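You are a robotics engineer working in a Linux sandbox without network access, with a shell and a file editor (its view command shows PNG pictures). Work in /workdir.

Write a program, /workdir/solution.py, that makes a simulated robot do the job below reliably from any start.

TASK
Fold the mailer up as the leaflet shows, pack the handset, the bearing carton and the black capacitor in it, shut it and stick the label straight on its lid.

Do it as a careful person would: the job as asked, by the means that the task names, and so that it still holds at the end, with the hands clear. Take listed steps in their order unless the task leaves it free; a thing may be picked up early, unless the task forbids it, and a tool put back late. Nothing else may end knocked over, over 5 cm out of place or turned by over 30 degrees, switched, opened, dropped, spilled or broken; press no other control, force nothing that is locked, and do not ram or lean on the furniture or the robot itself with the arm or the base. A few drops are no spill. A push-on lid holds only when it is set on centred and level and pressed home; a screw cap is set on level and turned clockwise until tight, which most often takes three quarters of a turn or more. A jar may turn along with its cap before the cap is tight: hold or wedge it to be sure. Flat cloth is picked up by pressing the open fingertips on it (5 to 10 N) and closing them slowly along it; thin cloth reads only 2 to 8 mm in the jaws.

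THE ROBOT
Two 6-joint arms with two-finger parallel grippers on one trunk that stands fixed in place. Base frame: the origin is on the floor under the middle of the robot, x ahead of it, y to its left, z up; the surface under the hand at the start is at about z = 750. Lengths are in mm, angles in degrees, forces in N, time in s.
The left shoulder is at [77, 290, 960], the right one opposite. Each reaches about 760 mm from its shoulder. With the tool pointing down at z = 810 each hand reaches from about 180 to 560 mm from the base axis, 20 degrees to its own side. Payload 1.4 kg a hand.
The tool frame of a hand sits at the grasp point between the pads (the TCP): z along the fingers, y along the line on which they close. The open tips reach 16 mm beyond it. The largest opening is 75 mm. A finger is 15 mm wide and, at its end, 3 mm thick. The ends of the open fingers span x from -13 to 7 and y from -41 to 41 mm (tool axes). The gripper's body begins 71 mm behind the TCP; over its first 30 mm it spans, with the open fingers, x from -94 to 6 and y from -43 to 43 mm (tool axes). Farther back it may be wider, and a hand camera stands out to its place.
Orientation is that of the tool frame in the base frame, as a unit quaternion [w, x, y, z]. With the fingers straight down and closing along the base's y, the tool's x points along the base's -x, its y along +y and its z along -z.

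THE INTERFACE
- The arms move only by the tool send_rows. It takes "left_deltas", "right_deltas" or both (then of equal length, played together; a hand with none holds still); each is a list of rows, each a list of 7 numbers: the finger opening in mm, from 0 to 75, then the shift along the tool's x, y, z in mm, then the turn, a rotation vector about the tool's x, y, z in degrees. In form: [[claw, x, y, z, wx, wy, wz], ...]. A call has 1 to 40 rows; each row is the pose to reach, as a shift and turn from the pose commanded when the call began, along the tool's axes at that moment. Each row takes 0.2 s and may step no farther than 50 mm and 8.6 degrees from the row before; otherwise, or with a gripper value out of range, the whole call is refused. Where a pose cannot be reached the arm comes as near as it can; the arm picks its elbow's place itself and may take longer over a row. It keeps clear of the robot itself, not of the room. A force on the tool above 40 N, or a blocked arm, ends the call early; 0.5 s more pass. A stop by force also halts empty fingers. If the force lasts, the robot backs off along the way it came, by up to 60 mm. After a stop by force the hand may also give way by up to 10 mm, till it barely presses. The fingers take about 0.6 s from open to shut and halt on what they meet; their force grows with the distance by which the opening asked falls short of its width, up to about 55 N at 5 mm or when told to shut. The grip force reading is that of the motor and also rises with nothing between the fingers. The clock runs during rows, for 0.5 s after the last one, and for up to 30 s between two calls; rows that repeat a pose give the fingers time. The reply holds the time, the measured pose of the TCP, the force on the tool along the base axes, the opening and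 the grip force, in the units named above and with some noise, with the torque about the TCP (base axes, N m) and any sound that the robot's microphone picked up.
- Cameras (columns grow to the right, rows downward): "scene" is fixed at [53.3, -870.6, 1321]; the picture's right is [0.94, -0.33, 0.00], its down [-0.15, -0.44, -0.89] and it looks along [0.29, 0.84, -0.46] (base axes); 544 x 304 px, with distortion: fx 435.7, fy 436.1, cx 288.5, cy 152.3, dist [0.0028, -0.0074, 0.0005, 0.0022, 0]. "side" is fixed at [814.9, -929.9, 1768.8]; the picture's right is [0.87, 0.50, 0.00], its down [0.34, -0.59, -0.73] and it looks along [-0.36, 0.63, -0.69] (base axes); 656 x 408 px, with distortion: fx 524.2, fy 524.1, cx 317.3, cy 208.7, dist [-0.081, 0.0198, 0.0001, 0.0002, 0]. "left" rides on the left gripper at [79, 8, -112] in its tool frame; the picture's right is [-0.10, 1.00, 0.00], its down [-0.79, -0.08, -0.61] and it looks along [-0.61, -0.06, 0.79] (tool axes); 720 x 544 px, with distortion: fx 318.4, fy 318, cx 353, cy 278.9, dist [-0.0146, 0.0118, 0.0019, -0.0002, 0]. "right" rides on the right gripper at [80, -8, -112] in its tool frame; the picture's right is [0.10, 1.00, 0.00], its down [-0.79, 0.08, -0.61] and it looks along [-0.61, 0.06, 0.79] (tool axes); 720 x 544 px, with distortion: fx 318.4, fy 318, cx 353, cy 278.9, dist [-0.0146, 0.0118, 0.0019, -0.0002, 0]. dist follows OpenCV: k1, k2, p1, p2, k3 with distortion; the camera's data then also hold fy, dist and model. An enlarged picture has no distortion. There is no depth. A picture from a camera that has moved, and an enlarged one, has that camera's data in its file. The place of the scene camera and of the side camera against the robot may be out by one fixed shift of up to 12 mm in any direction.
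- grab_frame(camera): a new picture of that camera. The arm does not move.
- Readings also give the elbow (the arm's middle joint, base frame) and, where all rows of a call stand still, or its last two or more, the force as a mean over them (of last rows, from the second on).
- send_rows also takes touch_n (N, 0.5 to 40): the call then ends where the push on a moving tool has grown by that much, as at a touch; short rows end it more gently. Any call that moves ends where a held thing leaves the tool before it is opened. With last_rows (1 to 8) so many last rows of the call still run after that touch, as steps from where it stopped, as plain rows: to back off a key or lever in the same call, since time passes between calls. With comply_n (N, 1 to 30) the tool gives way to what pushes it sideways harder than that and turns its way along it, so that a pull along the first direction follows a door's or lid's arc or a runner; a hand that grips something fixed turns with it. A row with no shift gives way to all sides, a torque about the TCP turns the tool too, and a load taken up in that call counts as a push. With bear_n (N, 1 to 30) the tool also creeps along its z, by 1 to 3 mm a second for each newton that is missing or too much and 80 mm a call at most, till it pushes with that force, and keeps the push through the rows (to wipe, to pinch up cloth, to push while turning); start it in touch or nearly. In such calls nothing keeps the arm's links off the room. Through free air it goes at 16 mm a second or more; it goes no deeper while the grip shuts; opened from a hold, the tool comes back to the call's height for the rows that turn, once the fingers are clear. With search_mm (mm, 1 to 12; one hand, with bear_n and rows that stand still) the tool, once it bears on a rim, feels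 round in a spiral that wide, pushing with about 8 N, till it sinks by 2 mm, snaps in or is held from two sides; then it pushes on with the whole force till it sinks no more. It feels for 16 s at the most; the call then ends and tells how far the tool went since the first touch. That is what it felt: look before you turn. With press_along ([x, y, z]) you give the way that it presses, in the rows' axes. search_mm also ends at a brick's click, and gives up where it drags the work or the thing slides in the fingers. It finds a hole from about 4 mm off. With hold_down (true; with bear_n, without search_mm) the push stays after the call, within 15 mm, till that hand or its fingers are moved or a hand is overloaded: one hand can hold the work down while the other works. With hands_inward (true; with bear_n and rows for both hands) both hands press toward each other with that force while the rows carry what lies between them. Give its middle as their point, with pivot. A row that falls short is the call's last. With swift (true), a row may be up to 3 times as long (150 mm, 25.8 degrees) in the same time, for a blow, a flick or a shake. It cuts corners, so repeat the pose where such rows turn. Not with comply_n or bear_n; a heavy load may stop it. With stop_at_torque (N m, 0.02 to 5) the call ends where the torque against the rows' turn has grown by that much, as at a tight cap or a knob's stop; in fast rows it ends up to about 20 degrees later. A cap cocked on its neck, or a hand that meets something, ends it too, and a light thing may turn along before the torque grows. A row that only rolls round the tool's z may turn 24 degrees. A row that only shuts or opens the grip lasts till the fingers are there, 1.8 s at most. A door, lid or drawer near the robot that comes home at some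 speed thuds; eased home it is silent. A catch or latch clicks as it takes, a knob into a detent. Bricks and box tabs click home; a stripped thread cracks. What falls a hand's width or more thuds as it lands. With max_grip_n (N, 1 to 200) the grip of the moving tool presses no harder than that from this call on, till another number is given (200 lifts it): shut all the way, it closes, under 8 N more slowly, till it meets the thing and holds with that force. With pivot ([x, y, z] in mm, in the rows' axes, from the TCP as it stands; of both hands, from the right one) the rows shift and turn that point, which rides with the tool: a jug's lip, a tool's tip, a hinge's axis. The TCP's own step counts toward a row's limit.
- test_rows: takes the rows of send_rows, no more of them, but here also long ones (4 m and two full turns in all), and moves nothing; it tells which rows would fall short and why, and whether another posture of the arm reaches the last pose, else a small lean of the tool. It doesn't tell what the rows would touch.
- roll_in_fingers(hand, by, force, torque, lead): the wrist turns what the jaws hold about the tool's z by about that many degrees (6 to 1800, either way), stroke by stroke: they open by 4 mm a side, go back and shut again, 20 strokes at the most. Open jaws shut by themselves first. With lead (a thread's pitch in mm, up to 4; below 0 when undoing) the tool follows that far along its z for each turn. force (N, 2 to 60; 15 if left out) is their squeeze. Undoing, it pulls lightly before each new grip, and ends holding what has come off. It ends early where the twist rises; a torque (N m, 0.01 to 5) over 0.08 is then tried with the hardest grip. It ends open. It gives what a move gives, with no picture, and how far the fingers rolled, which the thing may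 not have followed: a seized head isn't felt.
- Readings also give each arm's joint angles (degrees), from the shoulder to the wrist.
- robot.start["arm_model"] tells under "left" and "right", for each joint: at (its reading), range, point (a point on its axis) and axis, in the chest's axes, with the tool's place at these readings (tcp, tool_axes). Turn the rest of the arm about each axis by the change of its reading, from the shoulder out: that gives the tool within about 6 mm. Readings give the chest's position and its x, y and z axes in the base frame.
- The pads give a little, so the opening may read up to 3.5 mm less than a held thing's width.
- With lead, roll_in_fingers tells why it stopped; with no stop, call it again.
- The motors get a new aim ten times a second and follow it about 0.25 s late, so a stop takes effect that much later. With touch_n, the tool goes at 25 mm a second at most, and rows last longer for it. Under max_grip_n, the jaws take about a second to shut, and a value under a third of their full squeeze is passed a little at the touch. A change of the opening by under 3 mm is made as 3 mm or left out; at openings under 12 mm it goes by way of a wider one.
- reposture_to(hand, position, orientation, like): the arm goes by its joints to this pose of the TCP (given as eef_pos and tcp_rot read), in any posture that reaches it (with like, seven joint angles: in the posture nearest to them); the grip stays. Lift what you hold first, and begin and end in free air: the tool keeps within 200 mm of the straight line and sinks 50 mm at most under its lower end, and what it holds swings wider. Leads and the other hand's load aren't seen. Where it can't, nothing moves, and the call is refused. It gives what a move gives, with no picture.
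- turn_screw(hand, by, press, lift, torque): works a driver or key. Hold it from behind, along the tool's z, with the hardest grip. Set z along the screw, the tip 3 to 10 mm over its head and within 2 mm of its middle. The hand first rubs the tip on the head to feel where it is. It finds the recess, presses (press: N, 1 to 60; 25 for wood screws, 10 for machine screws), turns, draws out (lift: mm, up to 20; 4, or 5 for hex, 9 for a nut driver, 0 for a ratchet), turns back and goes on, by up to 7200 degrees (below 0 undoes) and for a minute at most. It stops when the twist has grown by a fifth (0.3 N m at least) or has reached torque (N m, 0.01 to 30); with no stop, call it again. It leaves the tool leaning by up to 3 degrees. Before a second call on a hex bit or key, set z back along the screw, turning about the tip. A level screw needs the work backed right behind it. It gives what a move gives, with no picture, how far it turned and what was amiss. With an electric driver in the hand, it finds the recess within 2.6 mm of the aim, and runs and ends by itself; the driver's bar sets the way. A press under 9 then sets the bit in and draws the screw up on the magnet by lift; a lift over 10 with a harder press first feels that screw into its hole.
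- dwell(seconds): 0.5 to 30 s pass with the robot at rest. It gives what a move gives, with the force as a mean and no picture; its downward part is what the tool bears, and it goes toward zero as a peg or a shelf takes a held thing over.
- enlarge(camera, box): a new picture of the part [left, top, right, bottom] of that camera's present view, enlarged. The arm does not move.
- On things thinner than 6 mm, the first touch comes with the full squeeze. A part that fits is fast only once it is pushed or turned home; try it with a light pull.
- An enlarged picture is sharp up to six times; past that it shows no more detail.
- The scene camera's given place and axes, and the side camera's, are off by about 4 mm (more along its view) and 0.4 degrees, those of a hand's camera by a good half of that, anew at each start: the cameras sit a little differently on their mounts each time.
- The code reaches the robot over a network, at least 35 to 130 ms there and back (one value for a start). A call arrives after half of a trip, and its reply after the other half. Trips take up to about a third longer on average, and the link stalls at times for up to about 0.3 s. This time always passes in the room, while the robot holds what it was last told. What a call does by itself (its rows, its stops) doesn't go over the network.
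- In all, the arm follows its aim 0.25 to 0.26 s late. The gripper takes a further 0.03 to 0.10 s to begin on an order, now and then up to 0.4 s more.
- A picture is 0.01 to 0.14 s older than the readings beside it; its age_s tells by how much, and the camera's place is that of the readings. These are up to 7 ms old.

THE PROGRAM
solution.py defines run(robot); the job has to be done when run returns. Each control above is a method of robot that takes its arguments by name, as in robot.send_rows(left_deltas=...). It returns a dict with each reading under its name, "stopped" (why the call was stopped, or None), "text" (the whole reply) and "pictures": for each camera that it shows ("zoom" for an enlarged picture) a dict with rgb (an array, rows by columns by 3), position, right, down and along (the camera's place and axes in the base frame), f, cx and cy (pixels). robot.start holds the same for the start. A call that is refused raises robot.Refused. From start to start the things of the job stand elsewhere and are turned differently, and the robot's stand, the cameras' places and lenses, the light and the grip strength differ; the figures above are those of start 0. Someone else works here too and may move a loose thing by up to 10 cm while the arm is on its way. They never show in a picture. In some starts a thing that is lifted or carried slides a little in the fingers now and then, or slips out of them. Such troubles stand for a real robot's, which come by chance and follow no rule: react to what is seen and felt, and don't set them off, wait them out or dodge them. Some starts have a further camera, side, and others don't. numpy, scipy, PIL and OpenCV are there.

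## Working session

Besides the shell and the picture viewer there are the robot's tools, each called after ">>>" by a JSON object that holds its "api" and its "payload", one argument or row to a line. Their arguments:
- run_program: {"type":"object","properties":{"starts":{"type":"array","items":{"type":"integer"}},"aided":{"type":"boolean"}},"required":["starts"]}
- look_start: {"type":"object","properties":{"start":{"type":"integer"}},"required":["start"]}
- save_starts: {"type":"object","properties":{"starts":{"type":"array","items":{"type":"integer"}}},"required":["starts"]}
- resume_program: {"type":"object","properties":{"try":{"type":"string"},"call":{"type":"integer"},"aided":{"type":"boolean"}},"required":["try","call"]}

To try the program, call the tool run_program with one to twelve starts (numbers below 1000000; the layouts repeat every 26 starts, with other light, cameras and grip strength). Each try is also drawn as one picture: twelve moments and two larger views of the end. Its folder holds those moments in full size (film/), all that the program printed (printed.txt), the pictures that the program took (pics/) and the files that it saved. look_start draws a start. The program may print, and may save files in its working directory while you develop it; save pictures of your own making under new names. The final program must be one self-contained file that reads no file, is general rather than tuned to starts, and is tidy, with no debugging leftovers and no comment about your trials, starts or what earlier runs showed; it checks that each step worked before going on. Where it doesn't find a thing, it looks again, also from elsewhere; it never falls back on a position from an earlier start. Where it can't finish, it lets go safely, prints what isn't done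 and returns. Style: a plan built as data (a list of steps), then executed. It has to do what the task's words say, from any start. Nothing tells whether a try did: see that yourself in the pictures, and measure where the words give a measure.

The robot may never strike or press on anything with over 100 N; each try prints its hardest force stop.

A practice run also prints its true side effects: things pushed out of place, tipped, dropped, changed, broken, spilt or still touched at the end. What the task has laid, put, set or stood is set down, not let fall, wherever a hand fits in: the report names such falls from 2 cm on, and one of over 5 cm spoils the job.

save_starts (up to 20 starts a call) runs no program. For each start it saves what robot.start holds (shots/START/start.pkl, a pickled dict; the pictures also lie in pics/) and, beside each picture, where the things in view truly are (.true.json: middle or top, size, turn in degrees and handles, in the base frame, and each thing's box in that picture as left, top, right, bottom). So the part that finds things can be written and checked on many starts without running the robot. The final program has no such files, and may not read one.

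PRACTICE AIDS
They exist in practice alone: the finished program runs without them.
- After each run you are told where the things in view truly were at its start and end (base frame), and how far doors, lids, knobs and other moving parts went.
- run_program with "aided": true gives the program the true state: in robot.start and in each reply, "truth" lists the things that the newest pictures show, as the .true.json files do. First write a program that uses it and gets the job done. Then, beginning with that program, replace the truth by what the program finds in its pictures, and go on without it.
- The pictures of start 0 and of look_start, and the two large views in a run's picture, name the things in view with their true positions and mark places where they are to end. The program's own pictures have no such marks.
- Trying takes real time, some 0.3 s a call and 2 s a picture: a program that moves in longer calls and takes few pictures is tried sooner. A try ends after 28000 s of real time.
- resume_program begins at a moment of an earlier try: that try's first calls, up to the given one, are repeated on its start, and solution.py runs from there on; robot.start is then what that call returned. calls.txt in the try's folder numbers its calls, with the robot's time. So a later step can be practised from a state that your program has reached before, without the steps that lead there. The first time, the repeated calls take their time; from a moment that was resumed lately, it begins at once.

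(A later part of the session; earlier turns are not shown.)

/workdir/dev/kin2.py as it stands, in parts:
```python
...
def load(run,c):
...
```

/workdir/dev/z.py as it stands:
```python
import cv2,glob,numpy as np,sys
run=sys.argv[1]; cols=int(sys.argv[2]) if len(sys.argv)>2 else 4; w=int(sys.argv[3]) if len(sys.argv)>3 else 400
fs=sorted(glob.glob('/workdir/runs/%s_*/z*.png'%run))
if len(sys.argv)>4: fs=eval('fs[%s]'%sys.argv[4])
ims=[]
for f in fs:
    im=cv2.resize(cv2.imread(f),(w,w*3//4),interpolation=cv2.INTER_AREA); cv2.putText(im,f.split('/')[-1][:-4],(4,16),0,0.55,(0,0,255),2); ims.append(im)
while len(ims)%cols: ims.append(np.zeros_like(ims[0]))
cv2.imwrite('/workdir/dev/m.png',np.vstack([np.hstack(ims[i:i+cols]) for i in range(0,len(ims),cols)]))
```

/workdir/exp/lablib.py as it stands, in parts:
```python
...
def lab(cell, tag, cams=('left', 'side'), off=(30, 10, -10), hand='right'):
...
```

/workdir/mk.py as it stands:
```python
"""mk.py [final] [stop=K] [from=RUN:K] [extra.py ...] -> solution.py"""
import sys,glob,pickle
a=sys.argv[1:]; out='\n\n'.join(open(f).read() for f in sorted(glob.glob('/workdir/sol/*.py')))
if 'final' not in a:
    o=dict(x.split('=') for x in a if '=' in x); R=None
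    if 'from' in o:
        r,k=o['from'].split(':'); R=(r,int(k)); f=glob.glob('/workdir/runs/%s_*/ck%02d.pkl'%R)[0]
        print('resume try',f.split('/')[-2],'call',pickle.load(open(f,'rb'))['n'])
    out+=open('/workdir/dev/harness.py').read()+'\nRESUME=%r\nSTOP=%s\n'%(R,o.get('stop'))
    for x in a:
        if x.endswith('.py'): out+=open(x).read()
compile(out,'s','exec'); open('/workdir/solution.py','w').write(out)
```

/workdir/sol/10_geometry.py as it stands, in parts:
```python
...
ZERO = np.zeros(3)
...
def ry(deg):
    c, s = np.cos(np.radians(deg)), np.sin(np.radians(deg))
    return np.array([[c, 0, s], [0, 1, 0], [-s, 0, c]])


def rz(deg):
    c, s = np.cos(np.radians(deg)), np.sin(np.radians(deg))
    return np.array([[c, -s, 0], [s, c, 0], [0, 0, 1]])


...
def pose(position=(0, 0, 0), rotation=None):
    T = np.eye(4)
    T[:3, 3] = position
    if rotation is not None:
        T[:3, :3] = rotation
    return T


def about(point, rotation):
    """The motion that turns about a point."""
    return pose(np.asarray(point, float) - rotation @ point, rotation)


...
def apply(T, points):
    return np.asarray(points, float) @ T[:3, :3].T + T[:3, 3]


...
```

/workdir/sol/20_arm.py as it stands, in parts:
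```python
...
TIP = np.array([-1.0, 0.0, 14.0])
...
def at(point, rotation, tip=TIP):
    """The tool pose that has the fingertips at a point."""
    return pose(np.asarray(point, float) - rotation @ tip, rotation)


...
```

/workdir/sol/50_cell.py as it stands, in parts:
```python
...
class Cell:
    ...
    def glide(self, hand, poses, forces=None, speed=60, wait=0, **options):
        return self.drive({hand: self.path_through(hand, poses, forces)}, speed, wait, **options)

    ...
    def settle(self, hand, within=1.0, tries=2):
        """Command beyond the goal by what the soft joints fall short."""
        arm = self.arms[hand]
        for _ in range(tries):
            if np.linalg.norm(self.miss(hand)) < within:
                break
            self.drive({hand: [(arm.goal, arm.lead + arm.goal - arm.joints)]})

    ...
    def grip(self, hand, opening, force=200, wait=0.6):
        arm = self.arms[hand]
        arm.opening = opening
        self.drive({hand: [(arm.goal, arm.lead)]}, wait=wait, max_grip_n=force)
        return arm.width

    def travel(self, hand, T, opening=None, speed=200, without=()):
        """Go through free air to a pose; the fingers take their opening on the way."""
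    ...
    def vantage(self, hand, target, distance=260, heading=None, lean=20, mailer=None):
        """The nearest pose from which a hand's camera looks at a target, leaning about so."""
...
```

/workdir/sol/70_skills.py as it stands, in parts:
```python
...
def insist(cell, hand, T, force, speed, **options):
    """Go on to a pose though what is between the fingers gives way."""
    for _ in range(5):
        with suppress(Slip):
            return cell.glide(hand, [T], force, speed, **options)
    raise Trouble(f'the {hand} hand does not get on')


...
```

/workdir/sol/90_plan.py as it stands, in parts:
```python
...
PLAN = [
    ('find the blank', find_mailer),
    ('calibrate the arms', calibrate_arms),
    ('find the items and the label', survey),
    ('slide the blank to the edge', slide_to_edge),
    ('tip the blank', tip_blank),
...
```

>>> {"api": "resume_program", "payload": {
  "try": "049_start4",
  "call": 895,
  "aided": true
}}

```text
start 4: the program ran to its end; ended at 911 s after 51 calls; force stops 0; side effects: none; picture: runs/054_start4/film.png
truly, at the start (base frame, mm): mailer middle [437.0, 10.0, 763.0], turned -90.0 degrees; handset middle [420.0, 396.0, 770.0], turned -44.0 degrees; mailer inside top [441.0, 10.0, 764.0], turned -90.0 degrees; bearing carton middle [320.0, 214.0, 770.0], turned 106.0 degrees; black capacitor middle [486.0, 304.0, 771.0], turned -36.0 degrees; label middle [477.0, -310.0, 837.0], turned -90.0 degrees; mailer right front ear middle [352.0, -98.0, 763.0], turned to -0.0 degrees (shut 90.0, open 0.0); mailer front wall middle [350.0, 10.0, 763.0], turned to 0.0 degrees (shut 90.0, open 0.0); mailer left front ear middle [352.0, 118.0, 763.0], turned to -0.0 degrees (shut 90.0, open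 0.0); mailer left inner wall middle [437.0, 193.0, 763.0], turned to -0.0 degrees (shut 90.0, open 0.0); mailer left wall top middle [437.0, 160.0, 763.0], turned to -0.0 degrees (shut 90.0, open 0.0); mailer left outer wall middle [437.0, 127.0, 763.0], turned to 0.0 degrees (shut 90.0, open 0.0); mailer right outer wall middle [437.0, -107.0, 763.0], turned to 0.0 degrees (shut 90.0, open 0.0); mailer right wall top middle [437.0, -140.0, 763.0], turned to -0.0 degrees (shut 90.0, open 0.0); mailer right inner wall middle [437.0, -173.0, 763.0], turned to -0.0 degrees (shut 90.0, open 0.0); mailer left back ear middle [522.0, 118.0, 763.0], turned to 0.0 degrees (shut 90.0, open 0.0)
truly, at the end (base frame, mm): label middle [450.0, -313.0, 837.0], turned -90.0 degrees; label feeder middle [483.0, -312.0, 799.0], turned -90.0 degrees; mailer right wall top middle [429.0, -6.0, 825.0], turned to 87.7 degrees (shut 90.0, open 0.0); mailer right outer wall middle [430.0, -8.0, 794.0], turned to 89.6 degrees (shut 90.0, open 0.0); mailer lid middle [410.0, 76.0, 823.0], turned to 91.3 degrees (shut 90.0, open 0.0); mailer front wall middle [356.0, 63.0, 794.0], turned to 89.4 degrees (shut 90.0, open 0.0); packing board middle [519.0, 10.0, 756.0], turned -90.0 degrees; mailer back wall middle [465.0, 88.0, 794.0], turned to 91.2 degrees (shut 90.0, open 0.0); mailer left wall top middle [392.0, 158.0, 825.0], turned to 81.9 degrees (shut 90.0, open 0.0); mailer left inner wall middle [393.0, 155.0, 795.0], turned to 97.3 degrees (shut 90.0, open 0.0); new armature middle [569.0, -710.0, 828.0], turned -90.0 degrees
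truly, parts that move: mailer right front ear turns from 90 (shut) to 0 (open) degrees: -0 at the start, -0 to -0 on the way, -0 at the end; mailer front wall turns from 90 (shut) to 0 (open) degrees: 0 at the start, 0 to 89.4 on the way, 89.4 at the end; mailer left front ear turns from 90 (shut) to 0 (open) degrees: -0 at the start, -0 to -0 on the way, -0 at the end; mailer left inner wall turns from 90 (shut) to 0 (open) degrees: -0 at the start, -0 to 97.3 on the way, 97.3 at the end; mailer left wall top turns from 90 (shut) to 0 (open) degrees: -0 at the start, -0 to 81.9 on the way, 81.9 at the end; mailer left outer wall turns from 90 (shut) to 0 (open) degrees: 0 at the start, 0 to 89.6 on the way, 89.6 at the end; mailer right outer wall turns from 90 (shut) to 0 (open) degrees: 0 at the start, 0 to 89.6 on the way, 89.6 at the end; mailer right wall top turns from 90 (shut) to 0 (open) degrees: -0 at the start, -0 to 87.7 on the way, 87.7 at the end
= 38 take (call 895)
  p35      label [ 470.7 -312.1  847. ] y-90 t0 [836.0, 857.0]| feeder [ 503.7 -312.1  799. ] y-90 t0 [762.0, 837.0]| tip [ 439.3 -313.9  849.2] miss [-0.7  0.1 -0.6] [ 3.3 -0.7 -4. ] 0.2
  p45      label [ 470.7 -312.1  849. ] y-90 t0 [836.0, 861.0]| feeder [ 503.7 -312.1  799. ] y-90 t0 [762.0, 837.0]| tip [ 440.8 -313.6  852. ] miss [ 0.1 -0.2 -0.7] [ 0.9 -1.2 -1.5] 0.2
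  p55      label [ 470.7 -312.1  851. ] y-90 t0 [836.0, 865.0]| feeder [ 503.7 -312.1  799. ] y-90 t0 [762.0, 837.0]| tip [ 443.2 -313.3  853.9] miss [ 0.4 -0.5 -0.4] [-2.4  0.5  2.8] 0.2
  p62      label [ 470.7 -312.1  852. ] y-90 t0 [836.0, 867.0]| feeder [ 503.7 -312.1  799. ] y-90 t0 [762.0, 837.0]| tip [ 445.2 -313.3  855.8] miss [ 0.5 -0.5 -0.9] [-2.1 -0.6 -0.1] 0.2
  p69      label [ 470.7 -312.1  853. ] y-90 t0 [836.0, 869.0]| feeder [ 503.7 -312.1  799. ] y-90 t0 [762.0, 837.0]| tip [ 447.3 -313.2  857.2] miss [ 0.6 -0.7 -1.4] [-1.3 -0.6  0.3] 0.2
  p76      label [ 470.7 -312.1  853. ] y-90 t0 [836.0, 870.0]| feeder [ 503.7 -312.1  799. ] y-90 t0 [762.0, 837.0]| tip [ 449.9 -313.3  858.3] miss [ 0.4 -0.6 -1.6] [-2.4 -0.4  0.6] 0.2
  p83      label [ 470.7 -312.1  854. ] y-90 t0 [836.0, 871.0]| feeder [ 503.7 -312.1  799. ] y-90 t0 [762.0, 837.0]| tip [ 452.5 -313.3  859.1] miss [ 0.3 -0.5 -2. ] [-2.7 -0.6  0.5] 0.2
  up       label [ 456.7 -314.   852. ] y-89 t0 [836.0, 867.0]| feeder [ 489.7 -314.1  799. ] y-89 t0 [762.0, 837.0]| tip [ 428.3 -317.6  864.7] miss [18.6  3.6 32.2] [ 5.3  0.7 -8.6] 0.2
   TEXT 935 stopped in row 6 (right hand): the held thing left the tool; the commanded pose is now the measured one 
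  h35      label [ 443.7 -315.   837. ] y-90 t0 [836.0, 838.0]| feeder [ 476.7 -314.1  799. ] y-90 t0 [762.0, 837.0]| tip [ 446.8 -312.9  937.1] miss [ 0.2 -1.1 -0.2] [1.4 0.4 0.1] 0.0
  h20      label [ 443.7 -315.   837. ] y-90 t0 [836.0, 838.0]| feeder [ 476.7 -314.1  799. ] y-90 t0 [762.0, 837.0]| tip [ 447.4 -313.   935. ] miss [-0.4 -1.   1.9] [0.7 0.6 1.3] 0.0
  h8       label [ 443.7 -315.   837. ] y-90 t0 [836.0, 838.0]| feeder [ 476.7 -314.1  799. ] y-90 t0 [762.0, 837.0]| tip [ 446.7 -314.   934.5] miss [ 0.2 -0.   2.5] [0.7 0.3 0.9] 0.0
  end      label [ 443.7 -315.   837. ] y-90 t0 [836.0, 838.0]| feeder [ 476.7 -314.1  799. ] y-90 t0 [762.0, 837.0]| tip [ 446.7 -314.   934.5] miss [ 0.2 -0.   2.5] [0.7 0.3 0.9] 0.0
   [946 t911 real 98 cpu 1] M [403.9  73.9 762.4] yaw 13.0 front 89/89 back 91/91 lid 92/91 tuck 90/? LW 94/? RW 92/?
```

```bash
cd /workdir && python3 dev/z.py 054 4 400
```

```text
(no output)
```

View /workdir/dev/m.png

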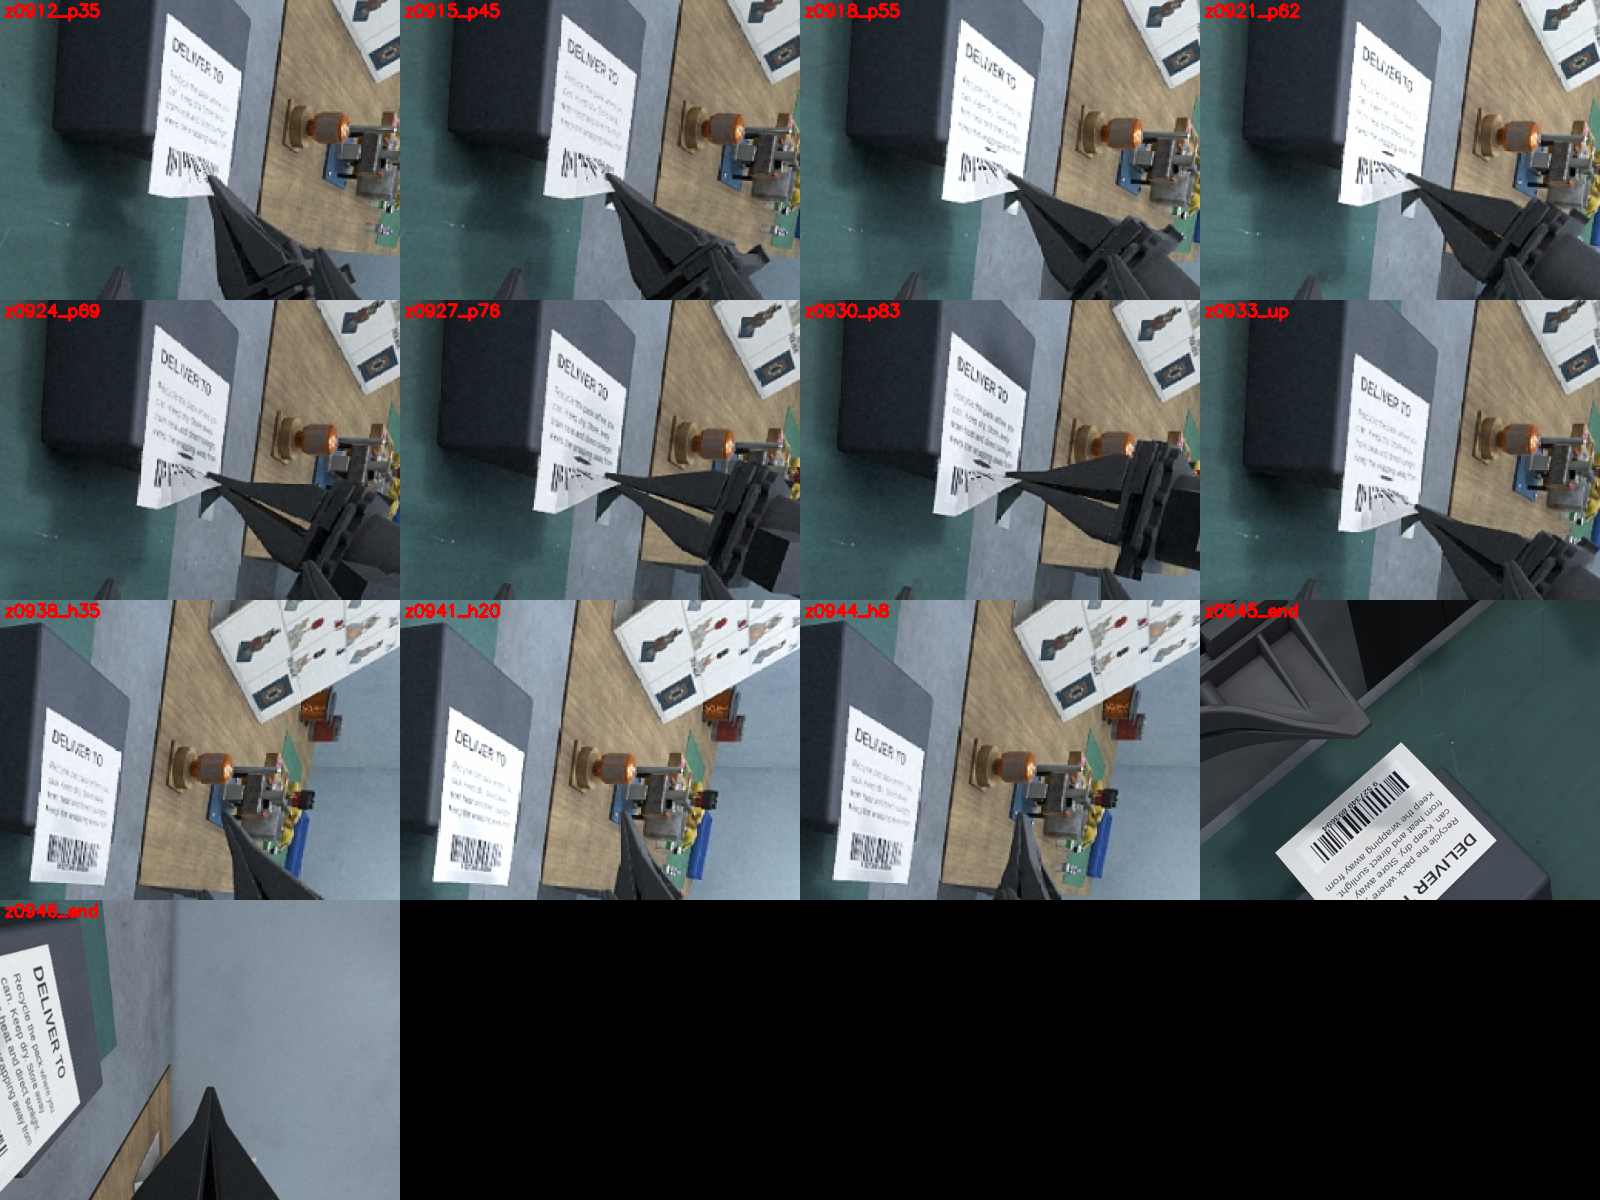

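```bash
cd /workdir && cat > exp/e22.py <<'E'

def grip_at(cell, pitch):
    return cell.label @ about((-16.7, 0, 0), ry(pitch)) @ at((-37, 0, 0), np.array([[0, 0, 1], [1, 0, 0], [0, 1, 0.]]))
def take(cell):
    L = cell.label[:3, 3]; R = ry(35) @ [[0, 0, 1], [1, 0, 0], [0, 1, 0]]
    G = at(L + (-38, 0, 0), R)
    cell.travel('right', pose((-30, 0, 5)) @ G, 25)
    cell.travel('left', cell.vantage('left', cell.label[:3, 3] + (-20, 0, 20), 330, heading=-90, lean=70))
    cell.glide('right', [G], speed=40); cell.settle('right')
    cell.grip('right', 0, 25, 1.2)
    cell.glide('right', [grip_at(cell, p) for p in (35, 55, 75)], ZERO, 40)
    def free():
        c = {t['name']: np.array(t['centre']) for t in cell.robot.truth}
        return abs(c['label feeder'][0] - c['label'][0] - 33) > 4
    for p, dx, dz in ((75, 6, 2), (75, 12, 4), (75, 18, 6), (75, 25, 8), (90, 0, 0), (100, 0, 0), (108, 0, 0), (108, 8, 8), (108, 16, 16), (108, 25, 25)):
        insist(cell, 'right', pose((dx, 0, dz)) @ grip_at(cell, p), ZERO, 40, wait=0.2)
        lab(cell, 'p%d_%d' % (p, dx), ('left',), off=(15, 0, -10))
        if free(): break
    else: return
    insist(cell, 'right', at(L + (-25, 0, 60), ry(20) @ R), ZERO, 40, wait=0.4)
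    lab(cell, 'up', ('left',), off=(35, 0, -20))
    for p in (0, -15, -27):
        insist(cell, 'right', at(L + (-25, 0, 100), ry(p) @ R), ZERO, 40, wait=0.4)
        lab(cell, 'h%d' % (35 + p), ('left',), off=(35, 0, -20))
    lab(cell, 'end', ('side', 'right'))
PLAN[37:] = [('x', None), ('take', take)]
E
python3 mk.py from=049:38 exp/lablib.py exp/e22.py
```

```text
resume try 049_start4 call 895
```

>>> {"api": "resume_program", "payload": {
  "try": "049_start4",
  "call": 895,
  "aided": true
}}

```text
start 4: the program ran to its end; ended at 905 s after 42 calls; force stops 0; side effects: post label is still touched; picture: runs/055_start4/film.png
truly, at the start (base frame, mm): mailer middle [437.0, 10.0, 763.0], turned -90.0 degrees; handset middle [420.0, 396.0, 770.0], turned -44.0 degrees; mailer inside top [441.0, 10.0, 764.0], turned -90.0 degrees; bearing carton middle [320.0, 214.0, 770.0], turned 106.0 degrees; black capacitor middle [486.0, 304.0, 771.0], turned -36.0 degrees; label middle [477.0, -310.0, 837.0], turned -90.0 degrees; mailer right front ear middle [352.0, -98.0, 763.0], turned to -0.0 degrees (shut 90.0, open 0.0); mailer front wall middle [350.0, 10.0, 763.0], turned to 0.0 degrees (shut 90.0, open 0.0); mailer left front ear middle [352.0, 118.0, 763.0], turned to -0.0 degrees (shut 90.0, open 0.0); mailer left inner wall middle [437.0, 193.0, 763.0], turned to -0.0 degrees (shut 90.0, open 0.0); mailer left wall top middle [437.0, 160.0, 763.0], turned to -0.0 degrees (shut 90.0, open 0.0); mailer left outer wall middle [437.0, 127.0, 763.0], turned to 0.0 degrees (shut 90.0, open 0.0); mailer right outer wall middle [437.0, -107.0, 763.0], turned to 0.0 degrees (shut 90.0, open 0.0); mailer right wall top middle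 [437.0, -140.0, 763.0], turned to -0.0 degrees (shut 90.0, open 0.0); mailer right inner wall middle [437.0, -173.0, 763.0], turned to -0.0 degrees (shut 90.0, open 0.0); mailer left back ear middle [522.0, 118.0, 763.0], turned to 0.0 degrees (shut 90.0, open 0.0)
truly, at the end (base frame, mm): label middle [570.0, -319.0, 854.0], turned -86.0 degrees; label feeder middle [603.0, -316.0, 799.0], turned -86.0 degrees; mailer right wall top middle [429.0, -6.0, 825.0], turned to 87.7 degrees (shut 90.0, open 0.0); mailer right outer wall middle [430.0, -8.0, 794.0], turned to 89.6 degrees (shut 90.0, open 0.0); mailer lid middle [410.0, 76.0, 823.0], turned to 91.3 degrees (shut 90.0, open 0.0); mailer front wall middle [356.0, 63.0, 794.0], turned to 89.4 degrees (shut 90.0, open 0.0); packing board middle [520.0, 10.0, 756.0], turned -90.0 degrees; mailer back wall middle [465.0, 88.0, 794.0], turned to 91.2 degrees (shut 90.0, open 0.0); mailer left wall top middle [392.0, 158.0, 825.0], turned to 81.9 degrees (shut 90.0, open 0.0); mailer left inner wall middle [393.0, 155.0, 795.0], turned to 97.3 degrees (shut 90.0, open 0.0); new armature middle [569.0, -710.0, 828.0], turned -90.0 degrees; wooden armature block middle [569.0, -710.0, 762.0], turned -90.0 degrees
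truly, parts that move: mailer right front ear turns from 90 (shut) to 0 (open) degrees: -0 at the start, -0 to -0 on the way, -0 at the end; mailer front wall turns from 90 (shut) to 0 (open) degrees: 0 at the start, 0 to 89.4 on the way, 89.4 at the end; mailer left front ear turns from 90 (shut) to 0 (open) degrees: -0 at the start, -0 to -0 on the way, -0 at the end; mailer left inner wall turns from 90 (shut) to 0 (open) degrees: -0 at the start, -0 to 97.3 on the way, 97.3 at the end; mailer left wall top turns from 90 (shut) to 0 (open) degrees: -0 at the start, -0 to 81.9 on the way, 81.9 at the end; mailer left outer wall turns from 90 (shut) to 0 (open) degrees: 0 at the start, 0 to 89.6 on the way, 89.6 at the end; mailer right outer wall turns from 90 (shut) to 0 (open) degrees: 0 at the start, 0 to 89.6 on the way, 89.6 at the end; mailer right wall top turns from 90 (shut) to 0 (open) degrees: -0 at the start, -0 to 87.7 on the way, 87.7 at the end
== 38 take (call 895)
  p75_6    label [ 470.7 -312.1  853. ] y-90 t0 [836.0, 870.0]| feeder [ 503.7 -312.1  799. ] y-90 t0 [762.0, 837.0]| tip [ 450.1 -312.9  858.9] miss [ 5.9 -1.  -0.4] [-3.4  0.6  1.2] 0.5
  p75_12   label [ 470.7 -312.1  853. ] y-90 t0 [836.0, 870.0]| feeder [ 503.7 -312.1  799. ] y-90 t0 [762.0, 837.0]| tip [ 450.8 -312.7  859.1] miss [11.2 -1.2  1.5] [-4.4 -0.6  1.4] 0.5
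  p75_18   label [ 470.7 -312.1  853. ] y-90 t0 [836.0, 871.0]| feeder [ 503.7 -312.1  799. ] y-90 t0 [762.0, 837.0]| tip [ 451.3 -312.7  859.2] miss [16.7 -1.2  3.3] [-4.6 -0.5  1.9] 0.5
  p75_25   label [ 470.7 -312.1  853. ] y-90 t0 [836.0, 871.0]| feeder [ 503.7 -312.1  799. ] y-90 t0 [762.0, 837.0]| tip [ 452.3 -312.4  859. ] miss [22.6 -1.5  5.6] [-5.3 -0.6  0.5] 0.5
  p90_0    label [ 470.7 -312.1  854. ] y-90 t0 [836.0, 871.0]| feeder [ 503.7 -312.1  799. ] y-90 t0 [762.0, 837.0]| tip [ 454.6 -313.3  859.6] miss [ 0.6 -0.6 -2.4] [-4.4 -0.5 -0.2] 0.5
  p100_0   label [ 470.7 -312.1  853. ] y-90 t0 [836.0, 871.0]| feeder [ 503.7 -312.1  799. ] y-90 t0 [762.0, 837.0]| tip [ 457.4 -313.   860.1] miss [ 1.3 -0.9 -3.1] [-3.1  0.2  0.7] 0.5
  p108_0   label [ 470.7 -312.1  853. ] y-90 t0 [836.0, 869.0]| feeder [ 503.7 -312.1  799. ] y-90 t0 [762.0, 837.0]| tip [ 463.2 -313.5  858.3] miss [-1.6 -0.4 -2. ] [-17.7   1.9   8.4] 0.2
  p108_8   label [ 495.7 -317.1  853. ] y-87 t0 [836.0, 870.0]| feeder [ 528.7 -315.1  799. ] y-87 t0 [762.0, 837.0]| tip [ 486.7 -318.2  858.9] miss [-17.2   4.3   5.4] [-24.5   1.6   3.5] 0.0
  p108_16  label [ 532.7 -319.1  854. ] y-87 t0 [836.0, 871.0]| feeder [ 565.7 -317.1  799. ] y-87 t0 [762.0, 837.0]| tip [ 520.9 -321.3  859.7] miss [-43.4   7.3  12.6] [-18.9   0.7   0.7] 0.0
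  p108_25  label [ 563.7 -321.1  854. ] y-86 t0 [836.0, 871.0]| feeder [ 596.7 -318.1  799. ] y-86 t0 [762.0, 837.0]| tip [ 550.  -323.2  858.1] miss [-67.2   9.7  22. ] [-20.8   0.2  12.3] 0.0
   [937 t905 real 104 cpu 1] M [403.9  73.9 762.4] yaw 13.0 front 89/89 back 91/91 lid 92/91 tuck 90/? LW 94/? RW 92/92
```

```bash
cd /workdir && python3 dev/z.py 055 4 400
```

```text
(no output)
```

View /workdir/dev/m.png

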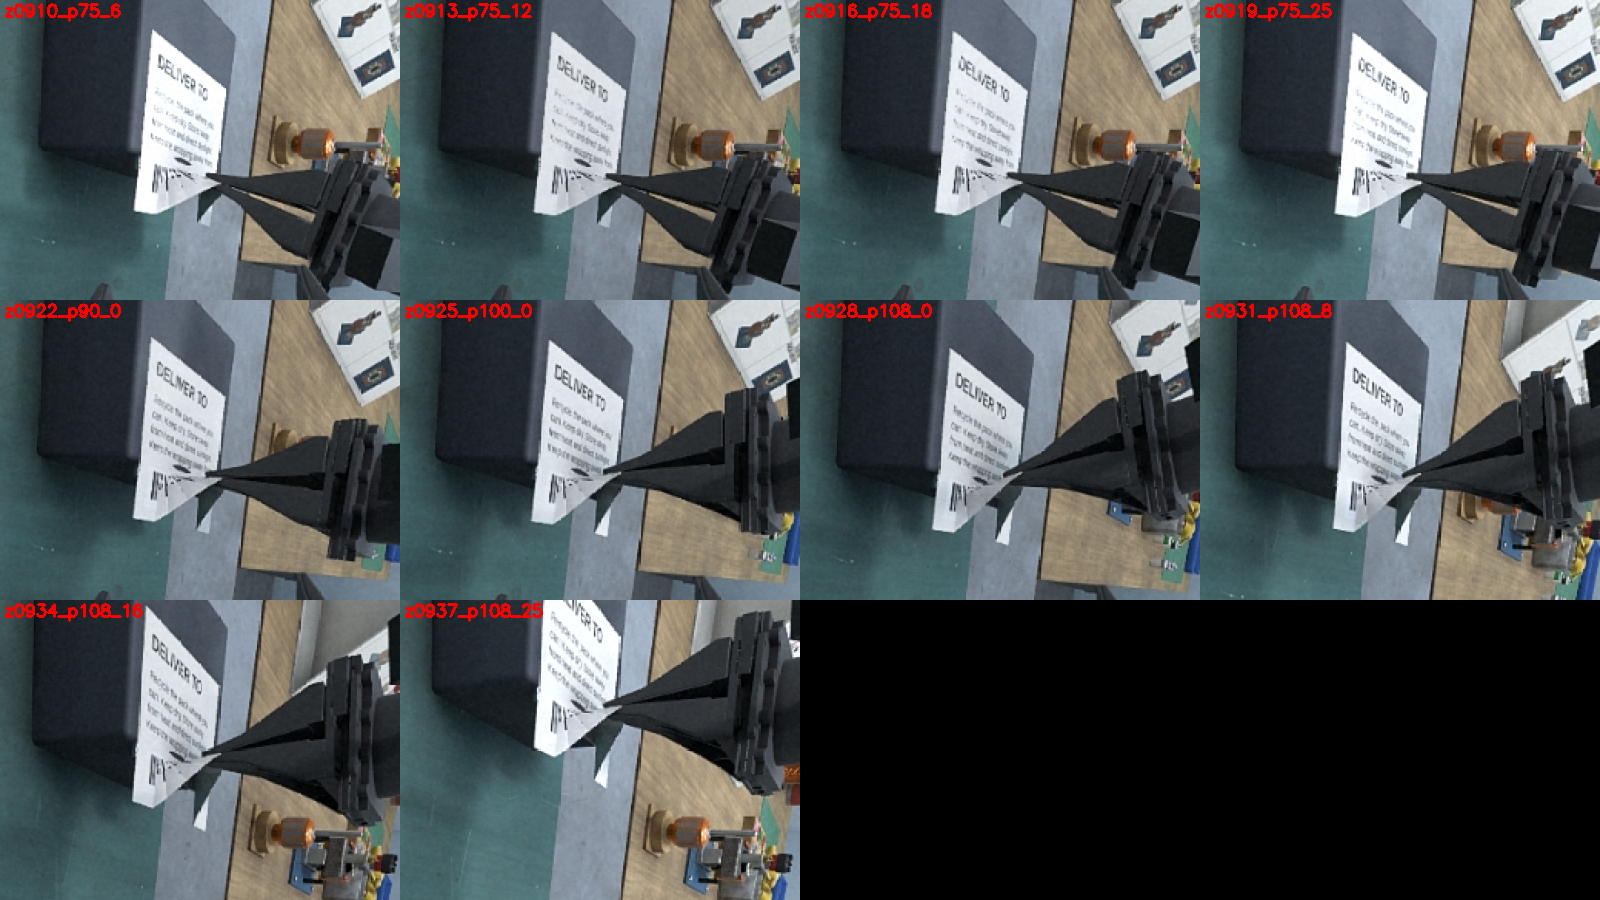

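```bash
cd /workdir && python3 - <<'E'
s=open('exp/e22.py').read()
a=s.index("    for p, dx, dz in"); b=s.index("    else: return")
s=s[:a]+"""    for p, dx, dz, tw in ((88, 0, 6, 0), (88, 0, 12, 0), (88, 4, 18, 0), (88, 10, 26, 0), (80, 0, 0, 0), (80, 0, 0, 6), (80, 0, 0, 12), (80, 0, 0, 20), (80, 10, 3, 20), (80, 22, 6, 20)):
        T = grip_at(cell, p)
        insist(cell, 'right', pose((dx, 0, dz)) @ about(apply(T, TIP), rz(tw)) @ T, ZERO, 40, wait=0.2)
        lab(cell, 'p%d_%d_%d_%d' % (p, dx, dz, tw), ('left',), off=(15, 0, -10))
        if free(): break
"""+s[b:]
s=s.replace("cell.grip('right', 0, 25, 1.2)","cell.grip('right', 0, 200, 1.2)")
open('exp/e22.py','w').write(s)
E
python3 mk.py from=049:38 exp/lablib.py exp/e22.py
```

```text
resume try 049_start4 call 895
```

>>> {"api": "resume_program", "payload": {
  "try": "049_start4",
  "call": 895,
  "aided": true
}}

```text
start 4: the program ran to its end; ended at 904 s after 46 calls; force stops 0; side effects: post label is still touched; picture: runs/056_start4/film.png
truly, at the start (base frame, mm): mailer middle [437.0, 10.0, 763.0], turned -90.0 degrees; handset middle [420.0, 396.0, 770.0], turned -44.0 degrees; mailer inside top [441.0, 10.0, 764.0], turned -90.0 degrees; bearing carton middle [320.0, 214.0, 770.0], turned 106.0 degrees; black capacitor middle [486.0, 304.0, 771.0], turned -36.0 degrees; label middle [477.0, -310.0, 837.0], turned -90.0 degrees; mailer right front ear middle [352.0, -98.0, 763.0], turned to -0.0 degrees (shut 90.0, open 0.0); mailer front wall middle [350.0, 10.0, 763.0], turned to 0.0 degrees (shut 90.0, open 0.0); mailer left front ear middle [352.0, 118.0, 763.0], turned to -0.0 degrees (shut 90.0, open 0.0); mailer left inner wall middle [437.0,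 193.0, 763.0], turned to -0.0 degrees (shut 90.0, open 0.0); mailer left wall top middle [437.0, 160.0, 763.0], turned to -0.0 degrees (shut 90.0, open 0.0); mailer left outer wall middle [437.0, 127.0, 763.0], turned to 0.0 degrees (shut 90.0, open 0.0); mailer right outer wall middle [437.0, -107.0, 763.0], turned to 0.0 degrees (shut 90.0, open 0.0); mailer right wall top middle [437.0, -140.0, 763.0], turned to -0.0 degrees (shut 90.0, open 0.0); mailer right inner wall middle [437.0, -173.0, 763.0], turned to -0.0 degrees (shut 90.0, open 0.0); mailer left back ear middle [522.0, 118.0, 763.0], turned to 0.0 degrees (shut 90.0, open 0.0)
truly, at the end (base frame, mm): label middle [478.0, -310.0, 854.0], turned -90.0 degrees; label feeder middle [511.0, -310.0, 799.0], turned -90.0 degrees; mailer right wall top middle [429.0, -6.0, 825.0], turned to 87.7 degrees (shut 90.0, open 0.0); mailer right outer wall middle [430.0, -8.0, 794.0], turned to 89.6 degrees (shut 90.0, open 0.0); mailer lid middle [410.0, 76.0, 823.0], turned to 91.3 degrees (shut 90.0, open 0.0); mailer front wall middle [356.0, 63.0, 794.0], turned to 89.4 degrees (shut 90.0, open 0.0); packing board middle [520.0, 10.0, 756.0], turned -90.0 degrees; mailer back wall middle [465.0, 88.0, 794.0], turned to 91.2 degrees (shut 90.0, open 0.0); mailer left wall top middle [392.0, 158.0, 825.0], turned to 81.9 degrees (shut 90.0, open 0.0); mailer left inner wall middle [393.0, 155.0, 795.0], turned to 97.3 degrees (shut 90.0, open 0.0); mailer left outer wall middle [391.0, 160.0, 794.0], turned to 89.6 degrees (shut 90.0, open 0.0); new armature middle [569.0, -710.0, 828.0], turned -90.0 degrees; wooden armature block middle [569.0, -710.0, 762.0], turned -90.0 degrees
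truly, parts that move: mailer right front ear turns from 90 (shut) to 0 (open) degrees: -0 at the start, -0 to -0 on the way, -0 at the end; mailer front wall turns from 90 (shut) to 0 (open) degrees: 0 at the start, 0 to 89.4 on the way, 89.4 at the end; mailer left front ear turns from 90 (shut) to 0 (open) degrees: -0 at the start, -0 to -0 on the way, -0 at the end; mailer left inner wall turns from 90 (shut) to 0 (open) degrees: -0 at the start, -0 to 97.3 on the way, 97.3 at the end; mailer left wall top turns from 90 (shut) to 0 (open) degrees: -0 at the start, -0 to 81.9 on the way, 81.9 at the end; mailer left outer wall turns from 90 (shut) to 0 (open) degrees: 0 at the start, 0 to 89.6 on the way, 89.6 at the end; mailer right outer wall turns from 90 (shut) to 0 (open) degrees: 0 at the start, 0 to 89.6 on the way, 89.6 at the end; mailer right wall top turns from 90 (shut) to 0 (open) degrees: -0 at the start, -0 to 87.7 on the way, 87.7 at the end
== 38 take (call 895)
  p88_0_6_0 label [ 471.7 -312.1  854. ] y-90 t0 [836.0, 871.0]| feeder [ 504.7 -312.1  799. ] y-90 t0 [762.0, 837.0]| tip [ 454.7 -313.3  863.6] miss [-0.2 -0.6 -0.3] [-2.3 -0.2  0.2] 0.0
  p88_0_12_0 label [ 471.7 -312.1  854. ] y-90 t0 [836.0, 871.0]| feeder [ 504.7 -312.1  799. ] y-90 t0 [762.0, 837.0]| tip [ 454.1 -313.5  865.4] miss [ 0.4 -0.4  3.9] [-1.9  0.2 -2.6] 0.0
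  p88_4_18_0 label [ 471.7 -312.1  854. ] y-90 t0 [836.0, 871.0]| feeder [ 504.7 -312.1  799. ] y-90 t0 [762.0, 837.0]| tip [ 455.  -313.9  866.4] miss [3.6 0.1 8.9] [-2.6  0.2 -1.9] 0.0
  p88_10_26_0 label [ 471.7 -312.1  854. ] y-90 t0 [836.0, 871.0]| feeder [ 504.7 -312.1  799. ] y-90 t0 [762.0, 837.0]| tip [ 456.2 -313.6  868.6] miss [ 8.4 -0.3 14.7] [-3.1 -0.1 -3.4] 0.0
  p80_0_0_0 label [ 471.7 -312.1  853. ] y-90 t0 [836.0, 871.0]| feeder [ 504.7 -312.1  799. ] y-90 t0 [762.0, 837.0]| tip [ 450.9 -314.6  867.5] miss [  0.8   0.8 -10.6] [-0.3  0.3  3.9] 0.0
  p80_0_0_6 label [ 471.7 -312.1  853. ] y-90 t0 [836.0, 871.0]| feeder [ 504.7 -312.1  799. ] y-90 t0 [762.0, 837.0]| tip [ 451.2 -313.1  867. ] miss [  0.5  -0.8 -10.1] [-4.8  1.   4.9] 0.0
  p80_0_0_12 label [ 471.7 -312.1  854. ] y-90 t0 [836.0, 871.0]| feeder [ 504.7 -312.1  799. ] y-90 t0 [762.0, 837.0]| tip [ 451.5 -313.1  867.1] miss [  0.2  -0.7 -10.1] [-3.   0.9  3.9] 1.0
  p80_0_0_20 label [ 471.7 -312.1  854. ] y-90 t0 [836.0, 871.0]| feeder [ 504.7 -312.1  799. ] y-90 t0 [762.0, 837.0]| tip [ 452.4 -312.8  867.5] miss [ -0.7  -1.1 -10.5] [-1.9  0.2  5.9] 2.9
  p80_10_3_20 label [ 471.7 -312.1  854. ] y-90 t0 [836.0, 871.0]| feeder [ 504.7 -312.1  799. ] y-90 t0 [762.0, 837.0]| tip [ 454.7 -312.6  868.2] miss [ 7.  -1.3 -8.2] [-5.2  0.   4.6] 2.9
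  p80_22_6_20 label [ 471.7 -312.1  854. ] y-90 t0 [836.0, 871.0]| feeder [ 504.7 -312.1  799. ] y-90 t0 [762.0, 837.0]| tip [ 456.3 -312.6  868.6] miss [17.4 -1.3 -5.7] [-4.9 -0.9  3.5] 2.9
   [941 t904 real 91 cpu 1] M [403.9  73.9 762.4] yaw 13.0 front 89/89 back 91/91 lid 92/91 tuck 90/? LW 94/? RW 92/92
```

```bash
cd /workdir && python3 - <<'E'
import pickle,numpy as np
np.set_printoptions(precision=2,suppress=True,linewidth=200)
for run in ('052','056'):
    log=pickle.load(open('runs/%s_start4/log.pkl'%run,'rb'))
    print(run, log[-1][1].keys() if run=='052' else '')
    for n,r in log[-12:]:
        print(n, r['clock'], r['right_eef_pos'], r['right_ft_force'], r['right_ft_torque'], r['right_gripper_width'], r['right_grip_force'], r.get('heard'))
print(log[-1][1]['text'][:1500])
print([t for t in log[-1][1]['truth'] if 'label' in t['name']] if 'truth' in log[-1][1] else None)
E
head -c 600 runs/052_start4/printed.txt; ls runs/052_start4 runs/052_start4/pics | head -40
```

```text
052 dict_keys(['stopped', 'text', 'clock', 'left_eef_pos', 'left_tcp_rot', 'left_ft_force', 'left_mean force', 'left_ft_torque', 'left_gripper_width', 'left_grip_force', 'left_joint angles', 'left_elbow', 'right_eef_pos', 'right_tcp_rot', 'right_ft_force', 'right_mean force', 'right_ft_torque', 'right_gripper_width', 'right_grip_force', 'right_joint angles', 'right_elbow', "right joints allow a turn about the tool's z of", 'chest position', 'chest axes', 'truth'])
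903 880.4 [424.9, -318.6, 843.4] [-0.5, 0.0, 1.8] [0.0, 0.01, 0.0] 25.0 0.0 None
905 881.3 [427.3, -319.8, 845.0] [-0.7, -0.1, 1.3] [0.01, 0.01, 0.05] 25.0 0.0 None
907 882.3 [427.6, -320.3, 844.8] [-0.3, 0.4, 1.9] [-0.02, 0.03, 0.04] 25.0 0.0 None
909 885.4 [428.6, -320.3, 850.5] [0.4, -1.8, 2.7] [0.6, -0.02, -0.05] 1.7 23.8 None
911 888.0 [434.3, -320.2, 860.2] [2.1, 1.2, -3.3] [0.47, -0.06, -0.22] 1.9 24.9 None
915 890.8 [442.3, -319.8, 867.2] [-2.1, 0.3, 0.0] [0.27, 0.0, -0.47] 1.9 24.3 None
919 893.7 [451.6, -319.5, 871.2] [-4.5, -0.4, 1.0] [0.19, 0.05, -0.54] 1.9 25.2 None
923 896.7 [475.2, -323.0, 876.2] [-2.3, 1.0, -0.3] [0.0, 0.08, 0.02] 0.2 57.2 None
927 899.0 [492.6, -321.4, 887.1] [-2.8, 0.3, 0.2] [0.03, -0.02, 0.03] 0.2 57.3 None
931 901.5 [513.2, -320.9, 899.4] [-2.9, 1.2, -0.6] [-0.01, -0.03, -0.03] 0.2 56.9 None
935 904.1 [538.4, -321.3, 913.9] [-3.9, 0.6, -0.2] [0.01, -0.06, -0.03] 0.2 57.1 None
939 908.3 [568.2, -321.7, 889.6] [2.8, -1.2, -0.8] [0.02, -0.01, 0.02] 0.2 56.2 None
056 
909 884.8 [431.2, -313.7, 859.4] [-8.5, -1.8, 6.8] [-0.07, -0.01, 0.11] 0.0 57.0 None
911 888.1 [454.4, -313.3, 874.9] [-4.2, -0.4, 2.9] [-0.03, 0.0, 0.15] 0.0 57.5 None
913 889.9 [462.9, -313.5, 876.3] [-2.3, -0.2, 0.2] [0.05, 0.0, 0.07] 0.0 56.4 None
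916 891.4 [462.4, -313.6, 878.1] [-1.9, 0.2, -2.6] [0.02, -0.07, 0.05] 0.0 56.8 None
919 892.7 [463.5, -314.0, 879.0] [-2.6, 0.2, -1.9] [-0.03, -0.08, 0.07] 0.0 56.9 None
922 894.3 [465.0, -313.7, 881.1] [-3.1, -0.1, -3.4] [0.0, -0.04, 0.09] 0.0 57.0 None
925 896.2 [457.6, -314.8, 880.8] [-0.3, 0.3, 3.9] [-0.07, 0.08, 0.0] 0.0 57.1 None
928 897.8 [457.9, -313.6, 880.3] [-4.8, 1.0, 4.9] [0.05, 0.01, -0.55] 0.0 57.0 None
931 899.3 [458.2, -313.8, 880.3] [-3.0, 0.9, 3.9] [0.11, 0.06, -0.86] 1.0 57.3 None
934 900.8 [458.9, -313.4, 880.7] [-1.9, 0.2, 5.9] [-0.01, 0.06, -0.98] 2.9 57.3 None
937 902.3 [461.6, -313.3, 881.3] [-5.2, 0.0, 4.6] [0.04, 0.09, -0.97] 2.9 57.2 None
940 903.8 [463.7, -313.3, 881.6] [-4.9, -0.9, 3.5] [0.03, 0.1, -0.9] 2.9 56.8 None
clock: 903.8
left_eef_pos: [385.9, -143.0, 972.3]
left_tcp_rot: [0.524, 0.809, 0.225, 0.145]
left_ft_force: [-1.3, 1.5, 0.3]
left_ft_torque: [0.06, 0.04, 0.01]
left_gripper_width: 57.6
left_grip_force: 0.0
left_joint angles: [58.0, 21.2, 0.0, 115.1, -22.3, 89.0, -90.4]
left_elbow: [121.1, 201.8, 1206.1]
right_eef_pos: [463.7, -313.3, 881.6]
right_tcp_rot: [0.001, 0.646, 0.761, 0.062]
right_ft_force: [-4.9, -0.9, 3.5]
right_ft_torque: [0.03, 0.1, -0.9]
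right_gripper_width: 2.9
right_grip_force: 56.8
right_joint angles: [-10.3, 31.2, 0.0, 88.5, 56.7, 83.9, 70.6]
right_elbow: [214.0, -328.0, 1185.9]
right joints allow a turn about the tool's z of: [50.0, -190.0]
chest position: [-0.3, -0.0, 960.0]
chest axes: [[1.0, 0.0, 0.0001], [0.0, 1.0, 0.0], [-0.0001, 0.0, 1.0]]
[{'name': 'label', 'centre': [478.0, -310.0, 854.0], 'size': [100.0, 100.0, 0.0], 'yaw': -90.0, 'tilt': 0, 'foot_top_z': [836.0, 871.0]}, {'name': 'label feeder', 'centre': [511.0, -310.0, 799.0], 'size': [120.0, 118.0, 75.0], 'yaw': -90.0, 'tilt': 0, 'foot_top_z': [762.0, 837.0]}]
== 38 take (call 895)
  p-33_15  label [ 470.7 -312.1  848. ] y-90 t0 [836.0, 859.0]| feeder [ 503.7 -312.1  799. ] y-90 t0 [762.0, 837.0]| tip [ 438.2 -313.6  850.5] miss [ 0.7 -0.3  1.4] [ 2.1  1.2 -3.3] 1.9
  p-22_24  label [ 470.7 -312.1  851. ] y-90 t0 [836.0, 866.0]| feeder [ 503.7 -312.1  799. ] y-90 t0 [762.0, 837.0]| tip [ 442.2 -313.   855.7] miss [ 7.7 -1.   5.3] [-2.1  0.3  0. ] 1.9
  p-10_27  label [ 470.7 -312.1  853. ] y-90 t0 [836.0, 870.0]| feeder [ 503.7 -312.1  799. ] y-90 t0 [762.0, 837.0]| tip [ 447.8 -312.6  859.1] miss [14.1 -1.3  4.8] [-4.5 -0.4  1. ] 1.9
  p2_30    labruns/052_start4:
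calls.txt
ck39.pkl
film
film.png
log.pkl
pics
printed.txt
solution.py
z0912_p-33_15.png
z0913_p-33_15.png
z0916_p-22_24.png
z0917_p-22_24.png
z0920_p-10_27.png
z0921_p-10_27.png
z0924_p2_30.png
z0925_p2_30.png
z0928_p15_38.png
z0929_p15_38.png
z0932_p35_50.png
z0933_p35_50.png
z0936_p60_65.png
z0937_p60_65.png
z0940_p90_85.png
z0941_p90_85.png

runs/052_start4/pics:
1000_zoom.json
1000_zoom.png
1003_left.json
1003_left.png
1004_zoom.json
1004_zoom.png
1007_left.json
1007_left.png
1008_zoom.json
1008_zoom.png
1011_left.json
1011_left.png
1012_zoom.json
```

```bash
cd /workdir && cat > exp/e22.py <<'E'
Y = 36
def grip_at(cell, pitch):
    return cell.label @ about((-16.7, 0, 0), ry(pitch)) @ at((-37, Y, 0), np.array([[0, 0, 1], [1, 0, 0], [0, 1, 0.]]))
def take(cell):
    L = cell.label[:3, 3]; R = ry(25) @ [[0, 0, 1], [1, 0, 0], [0, 1, 0]]
    G = at(L + (-37, Y, 0), R)
    cell.travel('right', pose((-30, 0, 5)) @ G, 25)
    cell.travel('left', cell.vantage('left', cell.label[:3, 3] + (-20, 0, 20), 330, heading=-90, lean=70))
    cell.glide('right', [G], speed=40); cell.settle('right')
    cell.grip('right', 0, 25, 1.2)
    def free():
        c = {t['name']: np.array(t['centre']) for t in cell.robot.truth}
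        return abs(c['label feeder'][0] - c['label'][0] - 33) > 4
    for p, dx, dz in ((25, 0, 0), (25, 0, 10), (25, 3, 20), (45, 0, 0), (45, 3, 10), (45, 8, 22), (70, 0, 0), (70, 8, 10), (70, 16, 20), (70, 30, 30)):
        insist(cell, 'right', pose((dx, 0, dz)) @ grip_at(cell, p), ZERO, 40, wait=0.2)
        lab(cell, 'p%d_%d_%d' % (p, dx, dz), ('left',), off=(15, 0, -10))
        if free(): break
    lab(cell, 'end', ('side', 'right'))
PLAN[37:] = [('x', None), ('take', take)]
E
python3 mk.py from=049:38 exp/lablib.py exp/e22.py
```

```text
resume try 049_start4 call 895
```

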